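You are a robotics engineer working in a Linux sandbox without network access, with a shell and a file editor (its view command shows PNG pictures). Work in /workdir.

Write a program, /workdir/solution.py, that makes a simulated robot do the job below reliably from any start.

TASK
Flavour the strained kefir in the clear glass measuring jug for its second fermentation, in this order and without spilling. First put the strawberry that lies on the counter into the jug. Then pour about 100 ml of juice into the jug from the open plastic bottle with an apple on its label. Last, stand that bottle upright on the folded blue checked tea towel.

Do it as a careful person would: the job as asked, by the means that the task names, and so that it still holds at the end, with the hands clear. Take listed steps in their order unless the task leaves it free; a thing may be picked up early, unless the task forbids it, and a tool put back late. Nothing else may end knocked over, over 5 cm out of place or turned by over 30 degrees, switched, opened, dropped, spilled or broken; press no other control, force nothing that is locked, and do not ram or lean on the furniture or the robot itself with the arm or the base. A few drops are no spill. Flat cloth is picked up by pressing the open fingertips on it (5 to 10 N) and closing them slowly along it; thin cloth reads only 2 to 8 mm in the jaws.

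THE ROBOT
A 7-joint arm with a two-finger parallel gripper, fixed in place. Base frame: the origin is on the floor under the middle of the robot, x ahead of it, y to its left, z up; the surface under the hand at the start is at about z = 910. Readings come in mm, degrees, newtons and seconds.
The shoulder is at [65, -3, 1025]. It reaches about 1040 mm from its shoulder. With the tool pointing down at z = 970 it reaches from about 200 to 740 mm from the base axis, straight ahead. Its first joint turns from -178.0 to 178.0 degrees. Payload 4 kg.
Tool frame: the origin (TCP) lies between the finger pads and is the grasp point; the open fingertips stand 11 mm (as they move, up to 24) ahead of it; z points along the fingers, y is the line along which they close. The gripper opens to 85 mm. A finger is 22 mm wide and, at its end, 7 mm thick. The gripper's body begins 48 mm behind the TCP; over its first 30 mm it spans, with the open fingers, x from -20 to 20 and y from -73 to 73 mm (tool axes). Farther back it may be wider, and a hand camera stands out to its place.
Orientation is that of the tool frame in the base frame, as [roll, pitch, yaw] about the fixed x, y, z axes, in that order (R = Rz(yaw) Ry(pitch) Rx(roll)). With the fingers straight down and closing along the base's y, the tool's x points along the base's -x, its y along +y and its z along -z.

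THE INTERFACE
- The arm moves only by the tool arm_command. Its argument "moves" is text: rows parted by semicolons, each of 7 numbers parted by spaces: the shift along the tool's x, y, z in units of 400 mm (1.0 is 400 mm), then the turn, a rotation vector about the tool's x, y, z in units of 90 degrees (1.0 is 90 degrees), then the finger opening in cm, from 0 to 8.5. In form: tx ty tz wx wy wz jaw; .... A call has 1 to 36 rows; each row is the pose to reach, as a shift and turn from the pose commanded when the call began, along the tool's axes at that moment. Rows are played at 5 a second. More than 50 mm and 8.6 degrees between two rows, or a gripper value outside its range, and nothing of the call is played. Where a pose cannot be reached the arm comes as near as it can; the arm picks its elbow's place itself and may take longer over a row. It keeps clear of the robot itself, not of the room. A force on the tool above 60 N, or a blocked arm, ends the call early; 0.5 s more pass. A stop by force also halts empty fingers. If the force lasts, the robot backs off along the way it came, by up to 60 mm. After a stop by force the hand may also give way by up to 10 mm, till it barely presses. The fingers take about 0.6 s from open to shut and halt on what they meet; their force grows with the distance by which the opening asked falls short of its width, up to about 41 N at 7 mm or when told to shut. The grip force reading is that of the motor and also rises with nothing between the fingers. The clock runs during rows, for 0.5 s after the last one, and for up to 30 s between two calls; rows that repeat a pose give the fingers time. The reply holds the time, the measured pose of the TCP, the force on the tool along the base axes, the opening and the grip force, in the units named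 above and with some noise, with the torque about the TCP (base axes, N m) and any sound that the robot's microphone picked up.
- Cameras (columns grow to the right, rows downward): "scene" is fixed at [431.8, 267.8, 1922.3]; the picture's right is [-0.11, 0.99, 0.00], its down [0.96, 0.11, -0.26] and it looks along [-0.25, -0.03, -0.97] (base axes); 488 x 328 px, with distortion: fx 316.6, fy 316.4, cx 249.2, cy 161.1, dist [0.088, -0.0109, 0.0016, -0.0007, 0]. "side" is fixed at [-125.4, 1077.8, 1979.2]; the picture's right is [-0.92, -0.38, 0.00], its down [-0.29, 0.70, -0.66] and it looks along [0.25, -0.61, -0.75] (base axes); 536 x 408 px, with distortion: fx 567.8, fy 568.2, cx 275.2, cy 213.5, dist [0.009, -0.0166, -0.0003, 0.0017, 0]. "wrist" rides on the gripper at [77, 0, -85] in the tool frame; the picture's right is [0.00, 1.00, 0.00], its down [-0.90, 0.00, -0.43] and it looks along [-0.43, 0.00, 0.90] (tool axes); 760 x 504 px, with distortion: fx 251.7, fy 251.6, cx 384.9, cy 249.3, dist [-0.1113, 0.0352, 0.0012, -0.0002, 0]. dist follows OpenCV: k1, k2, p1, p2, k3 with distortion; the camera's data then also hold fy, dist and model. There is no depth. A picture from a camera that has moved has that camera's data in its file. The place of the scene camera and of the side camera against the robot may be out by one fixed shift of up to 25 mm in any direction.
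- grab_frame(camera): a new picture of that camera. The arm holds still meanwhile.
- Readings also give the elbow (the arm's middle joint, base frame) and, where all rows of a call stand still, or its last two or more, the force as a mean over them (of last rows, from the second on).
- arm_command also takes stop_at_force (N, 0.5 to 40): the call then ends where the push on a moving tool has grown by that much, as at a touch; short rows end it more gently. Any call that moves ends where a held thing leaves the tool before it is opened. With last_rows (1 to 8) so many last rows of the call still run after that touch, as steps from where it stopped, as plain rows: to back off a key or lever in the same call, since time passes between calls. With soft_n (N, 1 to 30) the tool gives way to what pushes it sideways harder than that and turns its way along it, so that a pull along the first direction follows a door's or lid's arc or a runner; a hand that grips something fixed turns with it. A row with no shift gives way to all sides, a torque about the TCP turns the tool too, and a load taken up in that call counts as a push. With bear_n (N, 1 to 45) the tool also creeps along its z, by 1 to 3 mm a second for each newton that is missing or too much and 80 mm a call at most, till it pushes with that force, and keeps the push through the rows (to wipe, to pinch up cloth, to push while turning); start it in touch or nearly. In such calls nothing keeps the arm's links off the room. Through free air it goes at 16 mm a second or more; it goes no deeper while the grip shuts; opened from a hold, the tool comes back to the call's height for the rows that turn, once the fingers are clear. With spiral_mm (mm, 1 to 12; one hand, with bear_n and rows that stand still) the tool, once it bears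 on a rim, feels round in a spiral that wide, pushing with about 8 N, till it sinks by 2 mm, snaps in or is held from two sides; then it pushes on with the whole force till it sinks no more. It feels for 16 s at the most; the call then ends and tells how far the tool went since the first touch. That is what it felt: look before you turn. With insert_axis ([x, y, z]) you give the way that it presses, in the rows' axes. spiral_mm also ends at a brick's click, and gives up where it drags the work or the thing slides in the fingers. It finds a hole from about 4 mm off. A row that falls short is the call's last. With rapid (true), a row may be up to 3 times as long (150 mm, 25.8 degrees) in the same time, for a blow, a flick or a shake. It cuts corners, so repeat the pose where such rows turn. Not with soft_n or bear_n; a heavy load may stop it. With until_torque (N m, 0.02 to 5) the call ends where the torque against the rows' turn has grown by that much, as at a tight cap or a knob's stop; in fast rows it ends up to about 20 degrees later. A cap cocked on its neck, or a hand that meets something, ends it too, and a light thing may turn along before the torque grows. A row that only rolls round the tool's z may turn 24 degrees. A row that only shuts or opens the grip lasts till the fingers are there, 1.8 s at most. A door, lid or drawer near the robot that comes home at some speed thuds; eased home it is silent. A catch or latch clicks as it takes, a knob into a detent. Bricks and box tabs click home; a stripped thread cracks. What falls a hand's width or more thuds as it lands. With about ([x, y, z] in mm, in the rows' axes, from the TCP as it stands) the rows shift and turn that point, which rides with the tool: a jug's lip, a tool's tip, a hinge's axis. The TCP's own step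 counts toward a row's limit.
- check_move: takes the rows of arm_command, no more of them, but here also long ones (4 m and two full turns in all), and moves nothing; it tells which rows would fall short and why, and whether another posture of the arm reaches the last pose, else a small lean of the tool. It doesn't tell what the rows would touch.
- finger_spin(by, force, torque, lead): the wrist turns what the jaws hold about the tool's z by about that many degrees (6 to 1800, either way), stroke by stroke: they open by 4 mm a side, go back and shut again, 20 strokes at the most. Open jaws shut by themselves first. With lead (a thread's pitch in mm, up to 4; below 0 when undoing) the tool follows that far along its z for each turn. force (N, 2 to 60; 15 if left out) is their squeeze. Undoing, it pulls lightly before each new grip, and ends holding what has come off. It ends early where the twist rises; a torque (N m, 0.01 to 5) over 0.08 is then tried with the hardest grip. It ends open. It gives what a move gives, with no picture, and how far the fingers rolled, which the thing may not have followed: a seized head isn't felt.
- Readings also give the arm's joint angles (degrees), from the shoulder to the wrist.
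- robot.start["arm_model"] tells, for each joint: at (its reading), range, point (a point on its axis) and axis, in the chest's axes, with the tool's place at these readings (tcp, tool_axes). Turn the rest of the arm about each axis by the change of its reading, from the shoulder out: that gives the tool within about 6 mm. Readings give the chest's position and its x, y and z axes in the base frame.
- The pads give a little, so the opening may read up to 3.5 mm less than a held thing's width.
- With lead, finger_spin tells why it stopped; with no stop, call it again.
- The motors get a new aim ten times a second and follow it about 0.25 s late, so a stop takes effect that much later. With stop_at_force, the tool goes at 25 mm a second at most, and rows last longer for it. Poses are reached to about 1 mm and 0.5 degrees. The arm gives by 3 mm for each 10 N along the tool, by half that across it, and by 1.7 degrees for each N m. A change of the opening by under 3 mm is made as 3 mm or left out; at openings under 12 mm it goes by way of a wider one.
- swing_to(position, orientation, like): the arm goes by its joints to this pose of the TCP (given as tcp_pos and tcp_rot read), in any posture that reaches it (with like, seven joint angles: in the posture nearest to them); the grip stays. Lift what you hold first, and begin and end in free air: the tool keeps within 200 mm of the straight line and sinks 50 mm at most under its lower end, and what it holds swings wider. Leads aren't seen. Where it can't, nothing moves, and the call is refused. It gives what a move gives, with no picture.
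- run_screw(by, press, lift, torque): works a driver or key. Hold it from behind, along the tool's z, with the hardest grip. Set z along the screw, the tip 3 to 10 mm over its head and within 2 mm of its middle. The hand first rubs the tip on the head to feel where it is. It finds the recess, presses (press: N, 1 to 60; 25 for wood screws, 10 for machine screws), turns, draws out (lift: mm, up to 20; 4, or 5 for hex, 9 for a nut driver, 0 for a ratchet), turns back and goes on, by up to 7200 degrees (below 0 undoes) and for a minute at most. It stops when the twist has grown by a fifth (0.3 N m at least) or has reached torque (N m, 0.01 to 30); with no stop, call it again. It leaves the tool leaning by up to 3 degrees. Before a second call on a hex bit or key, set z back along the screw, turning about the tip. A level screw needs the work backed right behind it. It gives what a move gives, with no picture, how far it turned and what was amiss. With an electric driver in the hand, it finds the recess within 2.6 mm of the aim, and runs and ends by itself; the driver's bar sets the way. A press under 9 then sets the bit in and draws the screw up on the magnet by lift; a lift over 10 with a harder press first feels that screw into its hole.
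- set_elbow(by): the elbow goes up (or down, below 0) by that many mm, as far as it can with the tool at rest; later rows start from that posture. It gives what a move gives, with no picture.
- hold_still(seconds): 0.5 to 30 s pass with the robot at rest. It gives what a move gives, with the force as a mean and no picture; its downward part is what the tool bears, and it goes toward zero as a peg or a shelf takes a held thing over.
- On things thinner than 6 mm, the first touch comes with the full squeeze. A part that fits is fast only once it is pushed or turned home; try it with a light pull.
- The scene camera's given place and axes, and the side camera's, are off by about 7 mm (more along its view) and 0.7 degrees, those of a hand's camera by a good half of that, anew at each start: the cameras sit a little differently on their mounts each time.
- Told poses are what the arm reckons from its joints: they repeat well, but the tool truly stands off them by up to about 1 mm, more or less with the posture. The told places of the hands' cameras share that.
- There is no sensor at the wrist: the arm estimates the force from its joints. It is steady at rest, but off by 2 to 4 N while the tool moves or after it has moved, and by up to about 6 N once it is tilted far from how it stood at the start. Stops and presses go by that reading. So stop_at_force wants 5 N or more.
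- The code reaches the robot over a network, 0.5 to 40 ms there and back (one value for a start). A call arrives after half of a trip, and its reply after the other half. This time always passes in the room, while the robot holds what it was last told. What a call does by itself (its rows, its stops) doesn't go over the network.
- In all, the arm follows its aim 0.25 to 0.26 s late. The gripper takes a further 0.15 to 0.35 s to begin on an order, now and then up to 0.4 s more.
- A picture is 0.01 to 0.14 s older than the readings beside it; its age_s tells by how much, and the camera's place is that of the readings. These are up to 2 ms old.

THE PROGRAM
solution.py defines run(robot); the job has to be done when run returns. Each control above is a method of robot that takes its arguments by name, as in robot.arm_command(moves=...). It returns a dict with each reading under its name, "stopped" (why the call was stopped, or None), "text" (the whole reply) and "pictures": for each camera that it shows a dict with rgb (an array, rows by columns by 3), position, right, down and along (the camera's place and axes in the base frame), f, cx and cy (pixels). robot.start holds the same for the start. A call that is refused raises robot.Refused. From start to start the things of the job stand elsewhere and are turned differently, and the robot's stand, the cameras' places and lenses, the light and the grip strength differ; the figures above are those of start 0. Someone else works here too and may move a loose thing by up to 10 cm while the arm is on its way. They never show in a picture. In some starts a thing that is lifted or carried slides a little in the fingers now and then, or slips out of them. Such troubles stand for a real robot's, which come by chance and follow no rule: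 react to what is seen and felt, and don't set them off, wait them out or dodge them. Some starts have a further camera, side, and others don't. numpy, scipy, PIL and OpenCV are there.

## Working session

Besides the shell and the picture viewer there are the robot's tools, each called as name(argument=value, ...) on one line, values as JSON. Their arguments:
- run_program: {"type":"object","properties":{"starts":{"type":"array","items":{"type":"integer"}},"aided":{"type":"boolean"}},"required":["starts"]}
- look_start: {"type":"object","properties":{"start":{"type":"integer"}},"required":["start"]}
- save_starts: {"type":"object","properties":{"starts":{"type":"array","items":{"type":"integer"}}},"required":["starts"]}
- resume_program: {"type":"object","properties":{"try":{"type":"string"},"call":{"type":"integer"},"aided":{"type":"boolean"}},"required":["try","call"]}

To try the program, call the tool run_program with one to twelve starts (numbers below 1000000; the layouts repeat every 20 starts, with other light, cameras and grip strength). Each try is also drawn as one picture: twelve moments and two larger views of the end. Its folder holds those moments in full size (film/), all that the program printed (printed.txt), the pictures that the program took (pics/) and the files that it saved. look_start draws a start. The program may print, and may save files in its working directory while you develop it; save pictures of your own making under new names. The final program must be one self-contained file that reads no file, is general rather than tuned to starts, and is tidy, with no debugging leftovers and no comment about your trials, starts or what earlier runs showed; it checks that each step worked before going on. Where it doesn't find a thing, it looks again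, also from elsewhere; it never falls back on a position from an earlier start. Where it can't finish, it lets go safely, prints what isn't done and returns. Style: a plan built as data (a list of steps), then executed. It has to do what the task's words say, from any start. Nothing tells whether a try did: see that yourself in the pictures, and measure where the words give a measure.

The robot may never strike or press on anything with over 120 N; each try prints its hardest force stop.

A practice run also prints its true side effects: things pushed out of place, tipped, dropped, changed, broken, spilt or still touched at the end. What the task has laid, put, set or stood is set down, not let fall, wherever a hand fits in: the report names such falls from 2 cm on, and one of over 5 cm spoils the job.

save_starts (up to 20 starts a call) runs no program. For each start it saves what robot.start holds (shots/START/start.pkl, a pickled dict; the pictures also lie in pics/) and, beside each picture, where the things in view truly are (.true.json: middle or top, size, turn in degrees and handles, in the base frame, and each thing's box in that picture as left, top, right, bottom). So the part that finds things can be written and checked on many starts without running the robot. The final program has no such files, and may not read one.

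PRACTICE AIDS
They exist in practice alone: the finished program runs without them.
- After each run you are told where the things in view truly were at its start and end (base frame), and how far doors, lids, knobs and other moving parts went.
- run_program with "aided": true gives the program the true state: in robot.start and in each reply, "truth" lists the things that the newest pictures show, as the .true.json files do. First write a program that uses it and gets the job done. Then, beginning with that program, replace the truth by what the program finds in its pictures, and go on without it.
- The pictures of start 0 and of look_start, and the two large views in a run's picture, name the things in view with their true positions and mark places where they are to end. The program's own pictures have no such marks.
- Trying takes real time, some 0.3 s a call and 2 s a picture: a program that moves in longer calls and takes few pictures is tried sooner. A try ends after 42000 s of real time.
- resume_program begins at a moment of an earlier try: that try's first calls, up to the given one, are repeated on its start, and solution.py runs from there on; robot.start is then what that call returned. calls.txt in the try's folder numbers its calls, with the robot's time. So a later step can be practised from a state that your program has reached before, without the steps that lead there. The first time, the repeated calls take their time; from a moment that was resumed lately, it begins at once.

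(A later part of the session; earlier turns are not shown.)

View /workdir/tmp/a.png

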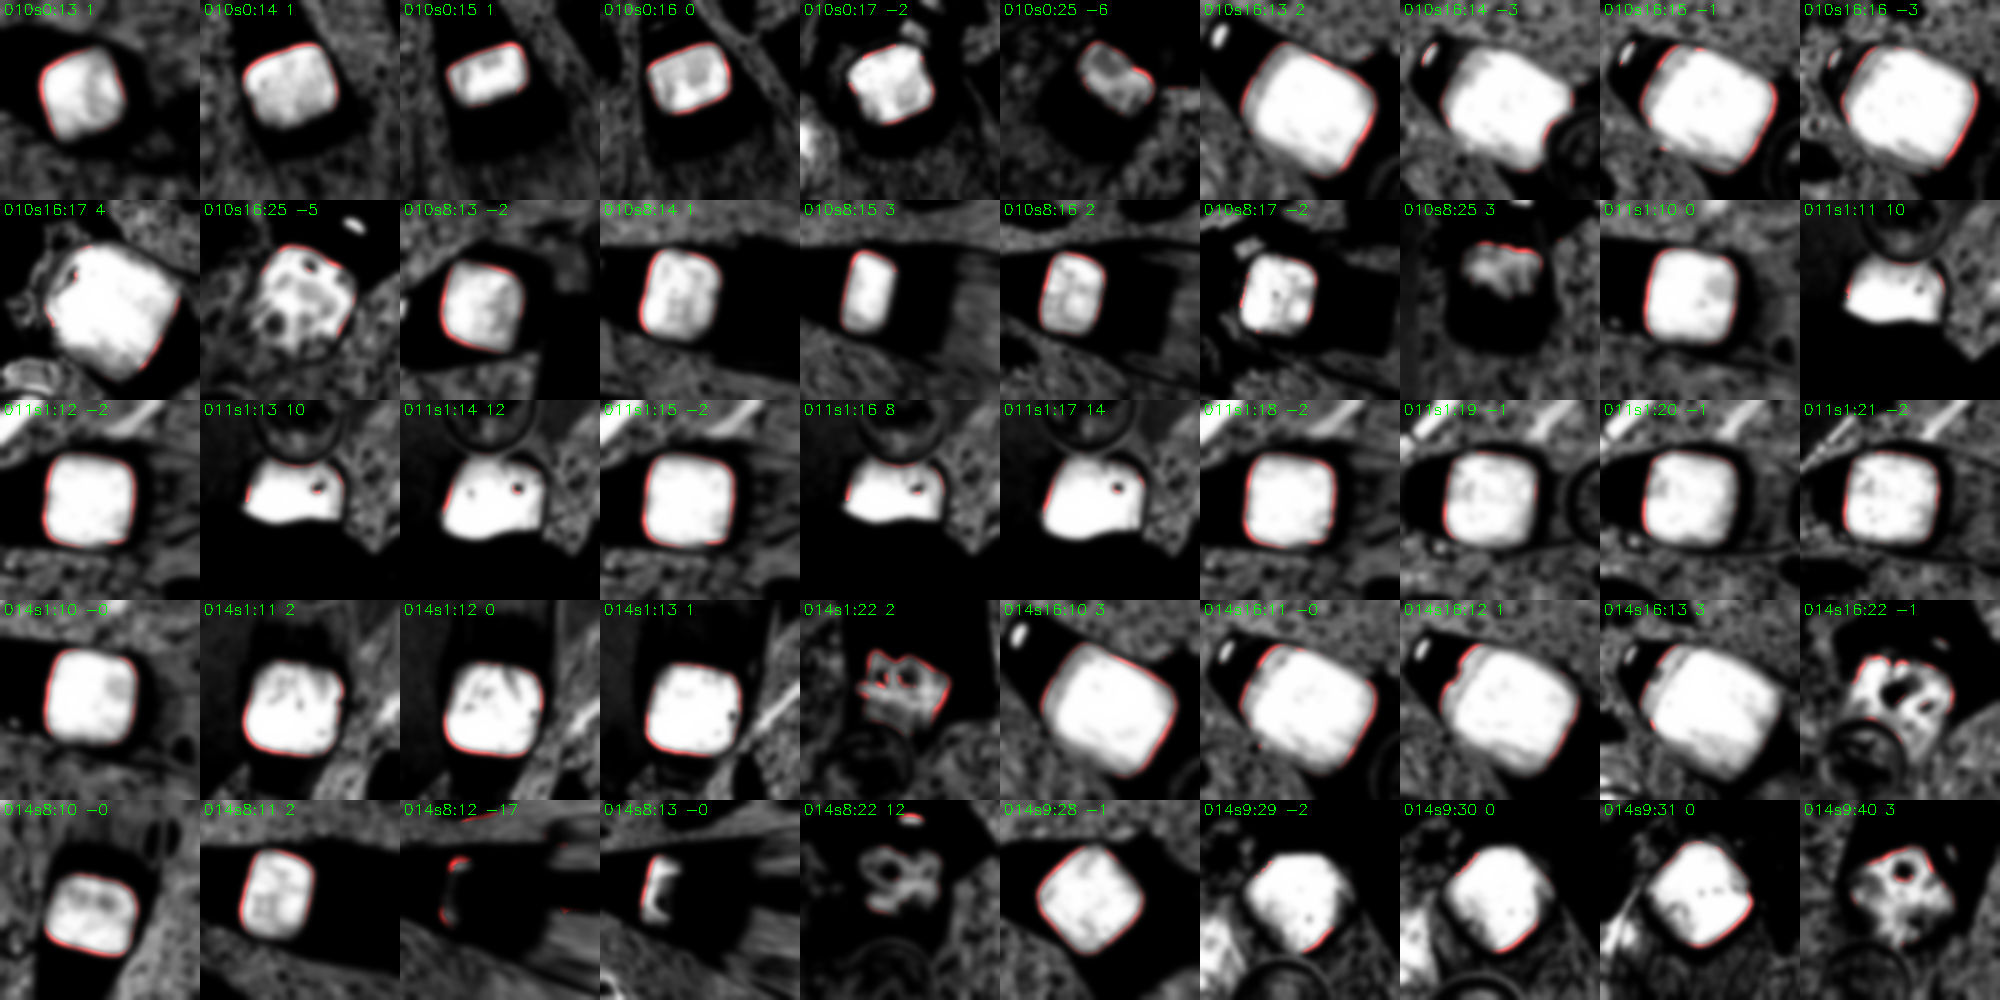

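```bash
cd /workdir && ls && wc -l src/* && cat src/10_head* src/20_arm* src/30_view*
```

```text
__pycache__
base.py
bot.py
brief.sh
build.sh
cam.py
dev
devlib.py
ed.py
exp1.py
exp2.py
exp3.py
exp4.py
exp5.py
fake.py
lab.py
mm.py
mont.py
pics
reach.py
runs
shots
solution.py
src
src_bak1
start0
t_kin.py
t_survey.py
tmp
  172 src/10_head.py
  182 src/20_arm.py
  158 src/30_view.py
   52 src/35_calib.py
  166 src/40_find.py
   62 src/45_hold.py
   69 src/50_gauge.py
  197 src/55_scene.py
  313 src/60_job.py
   38 src/70_plan.py
 1409 total
"""Flavour the kefir: strawberry into the jug, 100 ml of juice after it, bottle onto the tea towel.

Lengths are in mm, angles in degrees, forces in N and volumes in ml. Places are in the base frame.
"""
import contextlib
import copy
import itertools
from collections import Counter, namedtuple

import cv2
import numpy as np
from scipy.optimize import least_squares
from scipy.spatial.transform import Rotation

UP = np.array([0.0, 0.0, 1.0])
NOMINAL_COUNTER = 910.0
JUICE_WANTED, JUICE_SLACK = 100.0, 15.0
ML_PER_NEWTON = 1000 / 9.81 / 1.04
JUG_ML_PER_MM = 6.9
WEIR = 0.5  # ml a second, over the square of the mm that the juice stands above the lip

BERRY_MIDDLE = 15.0
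JUG_HEIGHT, JUG_RADIUS = 96.0, 62.0
KEFIR_HEIGHT, KEFIR_RADIUS = 45.0, 45.7
BOTTLE_HEIGHT, BOTTLE_HALF, MOUTH_RADIUS, WALL = 233.0, 36.5, 15.0, 0.8
LABEL_TOP = 133.5
RING_HEIGHT, RING_RADIUS = 217.0, 20.0
TOWEL_HEIGHT, TOWEL_SIDE = 17.0, 154.0

# Outlines for keeping clear: upright cylinders, each as (radius, height).
JUG_OUTLINE = ((92.0, JUG_HEIGHT), (112.0, 85.0))
BOTTLE_OUTLINE = ((45.0, 160.0), (34.0, 190.0), (23.0, BOTTLE_HEIGHT))
MAST = (-59.0, 174.0, 35.0, 1600.0)

GRIP_HEIGHT, CARRY_HEIGHT, SAFE_TILT = 88.0, 125.0, 45.0
OPEN, BERRY_OPENING, BERRY_GRIP, BOTTLE_GRIP = 85.0, 56.0, 28.3, 60.0


class Setback(Exception):
    """A step did not work, and may be tried again."""


# ---------------------------------------------------------------- geometry

def unit(v):
    v = np.asarray(v, float)
    return v / np.linalg.norm(v, axis=-1, keepdims=True)


def heading(angle):
    return np.array([np.cos(np.radians(angle)), np.sin(np.radians(angle)), 0.0])


def bearing(v):
    return float(np.degrees(np.arctan2(v[1], v[0])))


def wrap(angle):
    return (angle + 180.0) % 360.0 - 180.0


def shortfall(value, wanted):
    return np.maximum(0.0, wanted - value)


def apart(a, b):
    """The level distance between two places."""
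    return float(np.hypot(a[0] - b[0], a[1] - b[1]))


def pose(position=(0, 0, 0), rotation=None):
    matrix = np.eye(4)
    matrix[:3, 3] = position
    if rotation is not None:
        matrix[:3, :3] = rotation
    return matrix


def turn(axis, angle):
    """A pose that turns about the x, y or z axis."""
    return pose(rotation=cv2.Rodrigues(np.eye(3)["xyz".index(axis)] * np.radians(angle))[0])


def shifted(start, by):
    return pose(by) @ start


def carry(frame, points):
    return np.asarray(points, float) @ frame[:3, :3].T + frame[:3, 3]


def aimed(position, azimuth, dip):
    """The tool pointing along an azimuth and dipped below the horizon, its camera on the upper side."""
    level = pose(rotation=[[0, 0, 1], [0, -1, 0], [1, 0, 0]])
    return pose(position) @ turn("z", azimuth) @ turn("y", dip) @ level


def between(start, end, step=40.0, angle=7.0):
    """Poses along the straight way from one pose to another, without the first."""
    spin = cv2.Rodrigues(start[:3, :3].T @ end[:3, :3])[0].ravel()
    way = end[:3, 3] - start[:3, 3]
    count = int(max(1, np.ceil(np.linalg.norm(way) / step), np.ceil(np.degrees(np.linalg.norm(spin)) / angle)))
    return [pose(start[:3, 3] + way * share, start[:3, :3] @ cv2.Rodrigues(spin * share)[0])
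            for share in np.arange(1, count + 1) / count]


def through(start, waypoints, step=40.0, angle=7.0):
    ends = [start, *waypoints]
    return [p for a, b in zip(ends, ends[1:]) for p in between(a, b, step, angle)]


def circle(radius, count=48):
    return radius * np.array([heading(a) for a in np.arange(count) * 360 / count])


def hand_balls(jaw):
    """The hand as balls (x, y, z, radius) in the tool frame."""
    tip = np.interp(jaw, [0, 35, 68, 85], [24, 20, 15, 11])
    knuckle = np.interp(jaw, [0, 35, 85], [35, 50, 73])
    balls = [(0, 0, -70, 24), (-42, 0, -104, 24), (80, 0, -103, 22)]
    balls += [(0, 0, z, 41) for z in range(-130, -290, -30)]
    for s in (-1, 1):
        balls += [(x, s * (jaw / 2 + 5), z, 8) for x in (-5, 5) for z in np.linspace(tip - 8, -24, 4)]
        balls += [(x, s * (knuckle - 10), tip - 52, 13) for x in (-8, 8)]
        balls += [(x, s * 55, z, 14) for x in (-8, 8) for z in (tip - 75, tip - 97)]
        balls += [(0, s * (jaw / 4 + 12), -48, 20), (0, s * 26, -82, 22), (58, s * 26, -156, 26)]
    return np.array(balls, float)


def bottle_shape(height):
    """The bottle's section is a superellipse: half its width at a height, and its exponent."""
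    return (np.interp(height, [143, 155, 170, 207], [BOTTLE_HALF, 35, 30, 16]),
            np.interp(height, [143, 200], [3.35, 2]))


def bottle_wall(height, ways):
    """Points of the bottle's wall at a height, in level directions. Its frame has the origin under its middle."""
    half, power = bottle_shape(height)
    return half * ways / (np.abs(ways) ** power).sum(axis=-1, keepdims=True) ** (1 / power) + height * UP


def bottle_balls():
    """The bottle's skin as small balls in its own frame."""
    points = np.vstack([bottle_wall(z, circle(1, 16)) for z in np.linspace(0, BOTTLE_HEIGHT, 20)])
    return np.column_stack([points, np.full(len(points), 3.0)])


def bottle_core():
    """The bottle as a row of large balls in its own frame."""
    return np.array([(0, 0, z, bottle_shape(z)[0] + 5) for z in range(30, 230, 20)])


def moved_balls(frame, balls):
    balls = np.asarray(balls, float)
    return np.column_stack([carry(frame, balls[:, :3]), balls[:, 3]])


def lowest(frame, balls):
    """The height of the lowest point of balls that ride in a frame."""
    return float((carry(frame, balls[:, :3])[:, 2] - balls[:, 3]).min())


def gap_to(balls, cylinders):
    """The least gap between balls and upright cylinders (x, y, radius, top)."""
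    least = np.inf
    for x, y, radius, top in cylinders:
        out, over = np.hypot(balls[:, 0] - x, balls[:, 1] - y) - radius, balls[:, 2] - top
        gap = np.hypot(np.maximum(out, 0), np.maximum(over, 0)) + np.minimum(np.maximum(out, over), 0)
        least = min(least, (gap - balls[:, 3]).min())
    return least


# ---------------------------------------------------------------- the arm

class Kinematics:
    """The arm's joints, from the model that the robot gives at the start."""

    def __init__(self, start):
        model = start["arm_model"]
        chest = pose(start["chest position"], np.transpose(start["chest axes"]))
        self.rest = np.array(model["at"], float)
        self.low, self.high = np.array(model["range"], float).T
        self.points = carry(chest, model["point"])
        self.axes = unit(np.array(model["axis"]) @ chest[:3, :3].T)
        self.tool = chest @ pose(model["tcp"], Rotation.from_matrix(np.transpose(model["tool_axes"])).as_matrix())
        self.base = self.points[0] * [1, 1, 0]

    def forward(self, joints):
        """The tool's pose, and each joint's place and axis."""
        rotation, shift, points, axes = np.eye(3), np.zeros(3), [], []
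        for point, axis, angle in zip(self.points, self.axes, np.radians(joints - self.rest)):
            points.append(rotation @ point + shift)
            axes.append(rotation @ axis)
            rotation = rotation @ cv2.Rodrigues(axis * angle)[0]
            shift = points[-1] - rotation @ point
        return pose(shift, rotation) @ self.tool, np.array(points), np.array(axes)

    def inverse(self, goal, joints):
        """Joint angles near the given ones that reach a pose, whatever their limits, or None."""
        joints, ease = np.array(joints, float), np.array([1, 1, 0.3, 1, 1, 1, 1])
        for _ in range(30):
            tool, points, axes = self.forward(joints)
            spin = cv2.Rodrigues(goal[:3, :3] @ tool[:3, :3].T)[0].ravel()
            error = np.concatenate([goal[:3, 3] - tool[:3, 3], 300 * spin])
            size = np.linalg.norm(error)
            if size < 0.5:
                return joints
            jacobian = np.vstack([np.cross(axes, tool[:3, 3] - points).T, 300 * axes.T]) * ease
            change = jacobian.T @ np.linalg.solve(jacobian @ jacobian.T + 100 * np.eye(6), error * min(1, 200 / size))
            joints += np.degrees(change * ease)
        return None

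    def margin(self, joints):
        """How far the joints stay from their limits, and the elbow from being straight."""
        joints = np.atleast_2d(joints)
        return float(min((joints - self.low).min(), (self.high - joints).min(), (joints[:, 3].min() - 12) / 2))

    def posture(self, goal, wrist_up=False):
        """Joint angles for a pose with the elbow up and the wrist bent down or up, or None."""
        wrist = goal[:3, 3] - 310 * goal[:3, 2] - self.base
        seed = np.array([bearing(wrist), 25, 0, 100 if wrist_up else 75, 0, 0, 0], float)
        forearm = self.forward(seed)[0]
        first, bend, last = Rotation.from_matrix(forearm[:3, :3].T @ goal[:3, :3]).as_euler("ZYZ", degrees=True)
        seed[4:] = (180 - first, bend, 180 - last)
        joints = self.inverse(goal, seed)
        if joints is None:
            return None
        if (joints[5] < 0) != wrist_up:
            joints[4:] = (joints[4] + 180, -joints[5], joints[6] + 180)
        return self.inverse(goal, wrap(joints))

    def follow(self, poses, joints):
        """The joint angles along a row of poses, or None where one is out of reach."""
        track = []
        for goal in poses:
            joints = self.inverse(goal, joints)
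            if joints is None or self.margin(joints) < 0:
                return None
            track.append(joints)
        return np.array(track)

    def balls(self, joints, in_hand):
        """The arm from the elbow on, with the balls that ride on the tool."""
        tool, points, _ = self.forward(joints)
        forearm = np.linspace(points[3], points[5], 7)
        return np.vstack([np.column_stack([forearm, np.full(7, 54.0)]), moved_balls(tool, in_hand)])


class Arm:
    """Moves the robot and keeps its newest readings."""

    def __init__(self, robot):
        self.robot = robot
        self.model = Kinematics(robot.start)
        self.reading = robot.start
        self.aim = self.measured()
        self.jaw = OPEN

    def measured(self):
        rotation = Rotation.from_euler("xyz", self.reading["tcp_rot"], degrees=True)
        return pose(self.reading["tcp_pos"], rotation.as_matrix())

    @property
    def joints(self):
        return np.array(self.reading["joint angles"], float)

    def rows(self, poses, jaws):
        lines = []
        for goal, jaw in zip(poses, jaws):
            step = np.linalg.inv(self.aim) @ goal
            spin = Rotation.from_matrix(step[:3, :3]).as_rotvec(degrees=True)
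            lines.append(" ".join(f"{v:.5f}" for v in (*step[:3, 3] / 400, *spin / 90, jaw / 10)))
        return "; ".join(lines)

    def play(self, poses, **options):
        """Goes through the poses. Returns whether the last one was reached."""
        for first in range(0, len(poses), 36):
            part = poses[first:first + 36]
            self.reading = self.robot.arm_command(moves=self.rows(part, [self.jaw] * len(part)), **options)
            if self.reading["stopped"] or "out of reach" in self.reading["text"]:
                self.aim = self.measured()
                return False
            self.aim = part[-1]
        return True

    def move(self, *waypoints, step=40.0, angle=7.0, **options):
        """Goes straight from waypoint to waypoint. Returns whether the last one was reached."""
        return self.play(through(self.aim, waypoints, step, angle), **options)

    def must_move(self, *waypoints, **options):
        if not self.move(*waypoints, **options):
            raise Setback(f"the arm did not get through ({self.reading['stopped'] or 'out of reach'})")

    def set_jaw(self, *openings):
        self.reading = self.robot.arm_command(moves=self.rows([self.aim] * len(openings), openings))
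        self.jaw = openings[-1]

    def wait(self, seconds):
        self.reading = self.robot.hold_still(seconds=seconds)

    def swing(self, joints):
        """Goes to the joint angles in stretches so short that the way is the straight one in joint space.

        Returns False where the robot finds no way.
        """
        stops = np.linspace(self.joints, joints, 1 + int(np.ceil(np.abs(joints - self.joints).max() / 50)))
        for before, like in zip(stops, stops[1:]):
            goal = self.model.forward(like)[0]
            angles = Rotation.from_matrix(goal[:3, :3]).as_euler("xyz", degrees=True)
            try:
                self.reading = self.robot.swing_to(position=goal[:3, 3].tolist(), orientation=angles.tolist(),
                                                   like=like.tolist())
            except self.robot.Refused:
                poses = through(self.aim, [self.model.forward(q)[0] for q in np.linspace(before, like, 13)[1:]])
                if before[5] * like[5] < 100 or not self.reaches(poses):
                    return False
                self.must_move(*poses)
            if self.reading["stopped"]:
                self.aim = self.measured()
                raise Setback(f"the arm was stopped ({self.reading['stopped']})")
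            self.aim = goal
        return True

    def reaches(self, poses):
        rows = self.rows(poses[:36], [self.jaw] * 36)
        return len(poses) <= 36 and "fall short" not in self.robot.check_move(moves=rows)["text"]

    def gap(self, track, in_hand, cylinders):
        """The least gap to the cylinders along a row of joint angles."""
        return min(gap_to(self.model.balls(joints, in_hand), cylinders) for joints in track)

    def routes(self, goal, cylinders, wanted=35.0):
        """Ways in joint space to the goal that keep clear: direct, or leaning back from the shoulder."""
        start, in_hand = self.joints, hand_balls(self.jaw)
        wanted = min(wanted, self.gap([start, goal], in_hand, cylinders) - 6)
        lean = np.eye(7)[1]
        for first, last in sorted(itertools.product((0, 12, 25, 40), repeat=2), key=sum):
            stops = [start, start - first * lean, goal - last * lean, goal]
            track = [joints for a, b in zip(stops, stops[1:])
                     for joints in np.linspace(a, b, 2 + int(np.abs(a - b).max() / 3))]
            if self.gap(track, in_hand, cylinders) >= wanted:
                yield [b for a, b in zip(stops, stops[1:]) if np.abs(a - b).max() > 0.2]

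    def travel(self, goal, cylinders):
        """Takes the hand through free air to the goal's joint angles."""
        for _ in range(3):
            before = self.joints
            for route in self.routes(goal, cylinders):
                if all(self.swing(joints) for joints in route):
                    return
                if np.abs(self.joints - before).max() > 1:
                    break
        raise Setback("no free way for the arm")


# ---------------------------------------------------------------- pictures

class Rig:
    """What the survey tells of the set-up: the camera's seat on the hand, the counter's height and its hue."""

    def __init__(self):
        self.mount, self.counter, self.hue = np.eye(4), NOMINAL_COUNTER, np.zeros(2)


class View:
    """One picture of the hand's camera. Balls (in the base frame) mark what hides part of it."""

    def __init__(self, picture, rig, balls):
        self.rig = rig
        axes = Rotation.from_matrix(np.transpose([picture["right"], picture["down"], picture["along"]]))
        self.told = pose(picture["position"], axes.as_matrix())
        self.lens = np.array([[picture["f"], 0, picture["cx"]], [0, picture.get("fy", picture["f"]), picture["cy"]],
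                              [0, 0, 1.0]])
        self.distortion = np.array(picture.get("dist", np.zeros(5)), float)
        logs = np.log(cv2.GaussianBlur(np.asarray(picture["rgb"], np.float32), (0, 0), 0.6) + 6)
        self.light, self.ratios = logs.mean(axis=2), logs[..., :2] - logs[..., 1:]
        self.free = self.clear_of(balls)

    @property
    def frame(self):
        return self.told @ self.rig.mount

    @property
    def place(self):
        return self.frame[:3, 3]

    @property
    def red(self):
        """Red over green, as against the counter."""
        return self.ratios[..., 0] - float(self.rig.hue[0])

    @property
    def yellow(self):
        """Green over blue, as against the counter."""
        return self.ratios[..., 1] - float(self.rig.hue[1])

    @property
    def warm(self):
        """Red over blue, as against the counter."""
        return self.red + self.yellow

    def clear_of(self, balls):
        """Which pixels look past the balls."""
        height, width = self.light.shape
        pixels = np.stack(np.meshgrid(np.arange(2, width, 4), np.arange(2, height, 4)), -1)
        offsets = balls[:, :3] - self.place
        sine = (balls[:, 3] + 3) / np.linalg.norm(offsets, axis=1)
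        ahead = (sine < 1) & (offsets @ self.frame[:3, 2] > 20)
        cosine = self.rays(pixels) @ unit(offsets[ahead]).T
        free = (cosine < np.sqrt(1 - sine[ahead] ** 2)).all(axis=1).reshape(pixels.shape[:2])
        return cv2.resize(free.astype(np.uint8), (width, height), interpolation=cv2.INTER_NEAREST)

    def without(self, balls):
        """This view with what lies behind the balls left out."""
        view = copy.copy(self)
        view.free = self.free & self.clear_of(balls)
        return view

    def project(self, points):
        local = carry(np.linalg.inv(self.frame), points)
        depth = np.maximum(local[..., 2], 1e-3)
        x, y = np.clip(local[..., 0] / depth, -2.5, 2.5), np.clip(local[..., 1] / depth, -2.5, 2.5)
        k1, k2, p1, p2, k3 = self.distortion
        r2 = x * x + y * y
        bend = np.maximum(1 + r2 * (k1 + r2 * (k2 + r2 * k3)), 0.6)
        u = x * bend + 2 * p1 * x * y + p2 * (r2 + 2 * x * x)
        v = y * bend + p1 * (r2 + 2 * y * y) + 2 * p2 * x * y
        return np.stack([u, v], -1) * self.lens.diagonal()[:2] + self.lens[:2, 2]

    def straightened(self, pixels):
        """The pixels' rays in the camera's own axes."""
        flat = cv2.undistortPointsIter(np.asarray(pixels, float).reshape(-1, 1, 2), self.lens, self.distortion,
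                                       None, None, (cv2.TERM_CRITERIA_COUNT, 20, 0)).reshape(-1, 2)
        return unit(np.column_stack([flat, np.ones(len(flat))]))

    def rays(self, pixels):
        return self.straightened(pixels) @ self.frame[:3, :3].T

    def sample(self, image, points):
        """An image's values at the points (rows by columns by 3), and which of them are in sight."""
        pixels = self.project(points).astype(np.float32)
        seen = cv2.remap(self.free, pixels, None, cv2.INTER_NEAREST) > 0
        return cv2.remap(image, pixels, None, cv2.INTER_LINEAR, borderMode=cv2.BORDER_REPLICATE), seen


class Patch:
    """A square of the counter as a grid: columns along x, rows along y."""

    def __init__(self, middle, half, step, counter):
        steps = np.arange(-half, half + step / 2, step)
        x, y = np.meshgrid(middle[0] + steps, middle[1] + steps)
        self.points, self.step = np.stack([x, y, np.full_like(x, counter)], -1), step
        self.wanted = np.ones(x.shape, bool)

    def at(self, row, column):
        return self.points[0, 0] + self.step * np.array([column, row, 0])

    def within(self, middle, radius):
        return np.linalg.norm(self.points[..., :2] - middle[:2], axis=2) < radius

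    def lifted(self, view, image, height):
        """An image as it would lie at a height over the patch, and where that is in sight."""
        return view.sample(image, self.points + height * UP)

    def band(self, inner, outer):
        """A ring-shaped kernel that sums to one, and the direction of each of its cells from the middle."""
        steps = np.arange(-np.ceil(outer / self.step), np.ceil(outer / self.step) + 1) * self.step
        offsets = steps[None, :] + 1j * steps[:, None]
        radius = np.abs(offsets)
        weights = np.clip(np.minimum(radius - inner if inner else np.inf, outer - radius) / self.step + 0.5, 0, 1)
        return weights / weights.sum(), np.angle(offsets)

    @staticmethod
    def spread(image, kernel):
        return cv2.filter2D(image.astype(np.float32), -1, kernel, borderType=cv2.BORDER_CONSTANT)

    def mean(self, values, seen, inner, outer):
        """The mean of what is seen in a ring round each point. It fades where little of the ring is seen."""
        kernel = self.band(inner, outer)[0]
        return self.spread(values * seen, kernel) / np.maximum(self.spread(seen, kernel), 0.6)

    def roundness(self, view, height, inner, outer, order):
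        """How well the edges at a height follow a ring round each point: bright outside (order 1) or any (order 2)."""
        light, seen = self.lifted(view, view.light, height)
        slope = cv2.Sobel(light, -1, 1, 0) + 1j * cv2.Sobel(light, -1, 0, 1)
        seen = cv2.erode(seen.astype(np.uint8), np.ones((3, 3)))
        edges = seen * (slope / np.hypot(np.abs(slope), 0.25 * self.step)) ** order
        kernel, angle = self.band(inner, outer)
        total = (self.spread(edges.real, kernel * np.cos(order * angle))
                 + self.spread(edges.imag, kernel * np.sin(order * angle)))
        return total / np.sqrt(np.maximum(self.spread(seen, kernel), 0.4))

    def peak(self, scores):
        """The place of the best score, and that score."""
        place, score = summit(scores)
        return self.at(*place), score


def summit(image):
    """The row and column of an image's highest point, finer than its pixels, and its height."""
    peak = np.unravel_index(np.argmax(image), image.shape)
    place = np.array(peak, float)
    for axis, line in enumerate((image[:, peak[1]], image[peak[0]])):
        if 0 < peak[axis] < len(line) - 1:
            before, top, after = line[peak[axis] - 1:peak[axis] + 2]
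            place[axis] += (after - before) / (2 * (2 * top - before - after) + 1e-9)
    return place, float(image[peak])


def ramp(values, low, high):
    return np.clip((values - low) / (high - low), 0, 1)
```

```bash
cd /workdir && cat src/35_calib* src/40_find*
```

```text
def matches(first, second, counter):
    """Pixels of two views that show the same spots of the counter's speckle."""
    patch = Patch((first.place + second.place) / 2, 560, 2.0, counter)
    maps, both = [], True
    for view in (first, second):
        light, seen = patch.lifted(view, view.light, 0)
        maps.append(light - cv2.GaussianBlur(light, (0, 0), 5))
        both = both & seen & patch.within(view.place, 1.5 * (view.place[2] - counter))
    half, slack = 16, 14
    both = cv2.erode(both.astype(np.uint8), np.ones((2 * half + 9, 2 * half + 9)))
    here, there = [], []
    for row, column in itertools.product(range(half + slack, len(both) - half - slack, 24), repeat=2):
        if not both[row, column]:
            continue
        spot, area = (image[row - size:row + size + 1, column - size:column + size + 1]
                      for image, size in zip(maps, (half, half + slack)))
        place, likeness = summit(cv2.matchTemplate(area, spot, cv2.TM_CCOEFF_NORMED))
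        if likeness > 0.65 and np.abs(place - slack).max() < slack - 1:
            here.append(patch.at(row, column))
            there.append(patch.at(*(place - slack + (row, column))))
    return first.project(np.reshape(here, (-1, 3))), second.project(np.reshape(there, (-1, 3)))


def calibrate(rig, views):
    """Sets the rig so that the views agree on the counter."""
    pairs, hues = [], []
    for first, second in itertools.combinations(views, 2):
        here, there = matches(first, second, rig.counter)
        if len(here) > 4:
            pairs.append((first.told, first.straightened(here), second.told, second.straightened(there)))
            hues.append(cv2.remap(cv2.blur(first.ratios, (9, 9)), here[None].astype(np.float32), None, 0)[0])
    if not pairs:
        raise Setback("the counter is not in view")

    def unpack(x):
        return pose(x[:3], Rotation.from_rotvec(x[3:6], degrees=True).as_matrix()), NOMINAL_COUNTER + x[6]

    def on_counter(frame, rays, height):
        rays = rays @ frame[:3, :3].T
        return frame[:2, 3] + rays[:, :2] * ((height - frame[2, 3]) / rays[:, 2:])

    def misfit(x):
        mount, height = unpack(x)
        gaps = [on_counter(first @ mount, here, height) - on_counter(second @ mount, there, height)
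                for first, here, second, there in pairs]
        return np.concatenate([*(gap.ravel() for gap in gaps), np.tile(x / [4, 4, 4, 0.5, 0.5, 0.5, 1], 12)])

    rough = least_squares(misfit, np.zeros(7), loss="soft_l1").x
    rig.mount, rig.counter = unpack(least_squares(misfit, rough, loss="cauchy").x)
    rig.hue = np.median(np.vstack(hues), axis=0)


# ---------------------------------------------------------------- finding the things

Thing = namedtuple("Thing", "place yaw")


def pooled(views, patch, scores):
    """The views' scores over a patch as one: a view counts where it sees the counter steeply."""
    total, weight = 0.0, 0.0
    for view in views:
        steep = ramp(unit(view.place - patch.points)[..., 2], 0.35, 0.85)
        share = steep * patch.spread(patch.lifted(view, view.light, KEFIR_HEIGHT)[1], patch.band(0, 30)[0])
        if share.max() > 0.05:
            total, weight = total + share * scores(view, patch), weight + share
    return np.where(patch.wanted, total / np.maximum(weight, 0.25 if len(views) == 1 else 1.3), 0.0)


def blob_at(mask, patch, place):
    """The points of the mask's connected part that lies nearest to a place."""
    labels = cv2.connectedComponents(mask.astype(np.uint8))[1]
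    distance = np.where(mask, np.linalg.norm(patch.points - place, axis=2), np.inf)
    return mask & (labels == labels.flat[np.argmin(distance)])


def berry_scores(view, patch):
    """A red spot of a strawberry's size with nothing red round it."""
    red, seen = patch.lifted(view, ramp(view.red, 0.45, 0.9), BERRY_MIDDLE)
    return patch.mean(red, seen, 0, 14) - 2 * patch.mean(red, seen, 29, 38)


def find_berry(views, patch):
    """The middle of the red outline, and the direction from there to the green leaves."""
    place, score = patch.peak(pooled(views, patch, berry_scores))
    if score < 0.25:
        return None
    close = Patch(place, 45, 0.5, place[2])
    view = max(views, key=lambda view: berry_scores(view, close)[90, 90] * unit(view.place - place)[2] ** 2)
    red, seen = close.lifted(view, view.red, BERRY_MIDDLE)
    body = blob_at(seen & (red > 0.55), close, place)
    if body.sum() * close.step ** 2 < 250:
        return None
    outline = cv2.convexHull(close.points[body][:, :2].astype(np.float32))
    moments = cv2.moments(outline)
    place = np.array([moments["m10"] / moments["m00"], moments["m01"] / moments["m00"], place[2]])
    green = close.lifted(view, ramp(view.yellow - view.red, 0.3, 0.7) * (view.red < -0.15), BERRY_MIDDLE)[0]
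    green = green * seen * close.within(place, 30)
    leaves = np.tensordot(green, close.points, 2) / max(green.sum(), 1)
    return Thing(place, bearing(leaves - close.points[body].mean(axis=0)) if green.sum() > 8 else None)


def towel_scores(view, patch):
    """A blue area of the towel's size with nothing blue round it."""
    blue, seen = patch.lifted(view, ramp(-view.warm, 0.75, 1.05), TOWEL_HEIGHT)
    return patch.mean(blue, seen, 0, 90) - patch.mean(blue, seen, 120, 140)


def find_towel(views, patch):
    """The square of the towel's size that covers most of the blue and none of the counter."""
    place, score = patch.peak(pooled(views, patch, towel_scores))
    if score < 0.2:
        return None
    close = Patch(place, 180, 2.0, place[2])

    def cloth(view, area):
        cool, seen = area.lifted(view, ramp(-view.warm, 0.2, 0.7), TOWEL_HEIGHT - 3)
        return seen * (cool - 0.5)

    evidence, fits = pooled(views, close, cloth), []
    for yaw in range(0, 90, 3):
        square = np.zeros((121, 121), np.float32)
        cv2.fillConvexPoly(square, np.round(cv2.boxPoints(((60, 60), (TOWEL_SIDE / 2,) * 2, yaw))).astype(int), 1)
        fits.append((*close.peak(close.spread(evidence, square / square.sum())), yaw))
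    place, score, yaw = max(fits, key=lambda fit: fit[1])
    return Thing(place, yaw) if score > 0.15 else None


def jug_scores(view, patch, rise=0.0):
    """The dark disc of the kefir, with the rings of the glass rim above it."""
    level, radius = KEFIR_HEIGHT + rise, KEFIR_RADIUS + rise / 7
    light, seen = patch.lifted(view, view.light - np.median(view.light[view.free > 0]), level)
    darker = patch.mean(light, seen, radius + 3, radius + 12) - patch.mean(light, seen, radius - 16, radius - 2)
    disc = patch.roundness(view, level, radius - 2, radius + 2, 1)
    rim = patch.roundness(view, JUG_HEIGHT - 4, JUG_RADIUS - 10, JUG_RADIUS, 2)
    grey = patch.mean(*patch.lifted(view, label_colour(view), level), 0, radius)
    return (np.minimum(disc, 2.5 * rim) + 1.5 * np.minimum(rim, disc) + 0.5 * np.clip(darker, 0, 0.35)
            - shortfall(0.3 - grey, 0))


def find_jug(views, patch, rise=0.0):
    place, score = patch.peak(pooled(views, patch, lambda view, area: jug_scores(view, area, rise)))
    return Thing(place, None) if score > 0.62 else None


def bottle_scores(view, patch):
    """The yellow ring at the neck, with the white label under it."""
    yellow, seen = patch.lifted(view, ring_colour(view), RING_HEIGHT)
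    ring = patch.mean(yellow, seen, RING_RADIUS - 3, RING_RADIUS + 1) - np.maximum(
        patch.mean(yellow, seen, 0, RING_RADIUS - 9), patch.mean(yellow, seen, RING_RADIUS + 5, RING_RADIUS + 11))
    white, seen = patch.lifted(view, label_colour(view), LABEL_TOP - 10)
    label = patch.mean(white, seen, BOTTLE_HALF - 1, BOTTLE_HALF + 5) - patch.mean(white, seen, 0, 20)
    return ring + 0.3 * label


def ring_colour(view):
    return ramp(view.yellow - np.abs(view.red), -0.1, 0.7)


def label_colour(view):
    return ramp(-view.warm, 0.1, 0.45)


class BottleFit:
    """Rates poses of the bottle by how well its ring and the top edge of its label match a view."""

    def __init__(self, view):
        self.view, self.ring, self.label = view, ring_colour(view), label_colour(view)

    def contrast(self, image, poses, points, offsets):
        """For each pose, the image's mean at the points less its mean at the points shifted by the offsets."""
        spots = np.einsum("nij,mj->nmi", poses[:, :3, :3], np.vstack([points, *(points + o for o in offsets)]))
        values, seen = self.view.sample(image, spots + poses[:, None, :3, 3])
        values, seen = (a.reshape(len(poses), -1, len(points)) for a in (values, seen))
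        return ((values[:, 0] - values[:, 1:].mean(axis=1)) * seen.all(axis=1)).mean(axis=1)

    def label_scores(self, poses, slack):
        return self.contrast(self.label, poses, bottle_wall(LABEL_TOP, circle(1, 72)) - slack * UP, [2 * slack * UP])

    def scores(self, poses, slack):
        ring = circle(RING_RADIUS - 0.5, 32)
        flanks = [(3 + slack) * UP, -(3 + slack) * UP, ring * (slack + 1) / RING_RADIUS]
        outward = circle(slack)
        return (self.contrast(self.ring, poses, ring + RING_HEIGHT * UP, flanks) + self.label_scores(poses, slack)
                + self.contrast(self.label, poses, bottle_wall(LABEL_TOP - 8, outward) - outward, [2 * outward]))


def best_fit(rate, posed, spans, stiffness):
    """The parameters of the best rated pose, sought in ever finer grids within their spans, and its rating.

    Each parameter costs its stiffness for each unit that it is off zero.
    """
    middle, spans = np.zeros(len(spans)), np.array(spans, float)
    for count, slack in ((11, 4.0), (7, 2.5), (5, 1.5), (5, 1.0)):
        trials = middle + spans * np.array(list(itertools.product(np.linspace(-1, 1, count), repeat=len(spans))))
        scores = rate(np.array([posed(*trial) for trial in trials]), slack) - np.abs(trials) @ stiffness
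        middle, spans = trials[np.argmax(scores)], spans * 2.4 / (count - 1)
    return middle, float(rate(posed(*middle)[None], 2.5)[0])


def track_bottle(view, near, swivel):
    """The bottle where it stands close to a known place and turned by no more than the swivel, or None."""
    (x, y, yaw), score = best_fit(
        BottleFit(view).scores, lambda x, y, yaw: pose(near.place + (x, y, 0)) @ turn("z", near.yaw + yaw),
        (14, 14, swivel), (0, 0, 0))
    return Thing(near.place + (x, y, 0), near.yaw + yaw) if score > 0.3 else None


def find_bottle(views, patch):
    place, score = patch.peak(pooled(views, patch, bottle_scores))
    if score < 0.1:
        return None
    aslant = sorted(views, key=lambda view: abs(unit(view.place - place - LABEL_TOP * UP)[2] - 0.8))
    return next(filter(None, (track_bottle(view, Thing(place, 0.0), 45) for view in aslant)), None)


FINDERS = {"bottle": find_bottle, "jug": find_jug, "towel": find_towel, "strawberry": find_berry}
```

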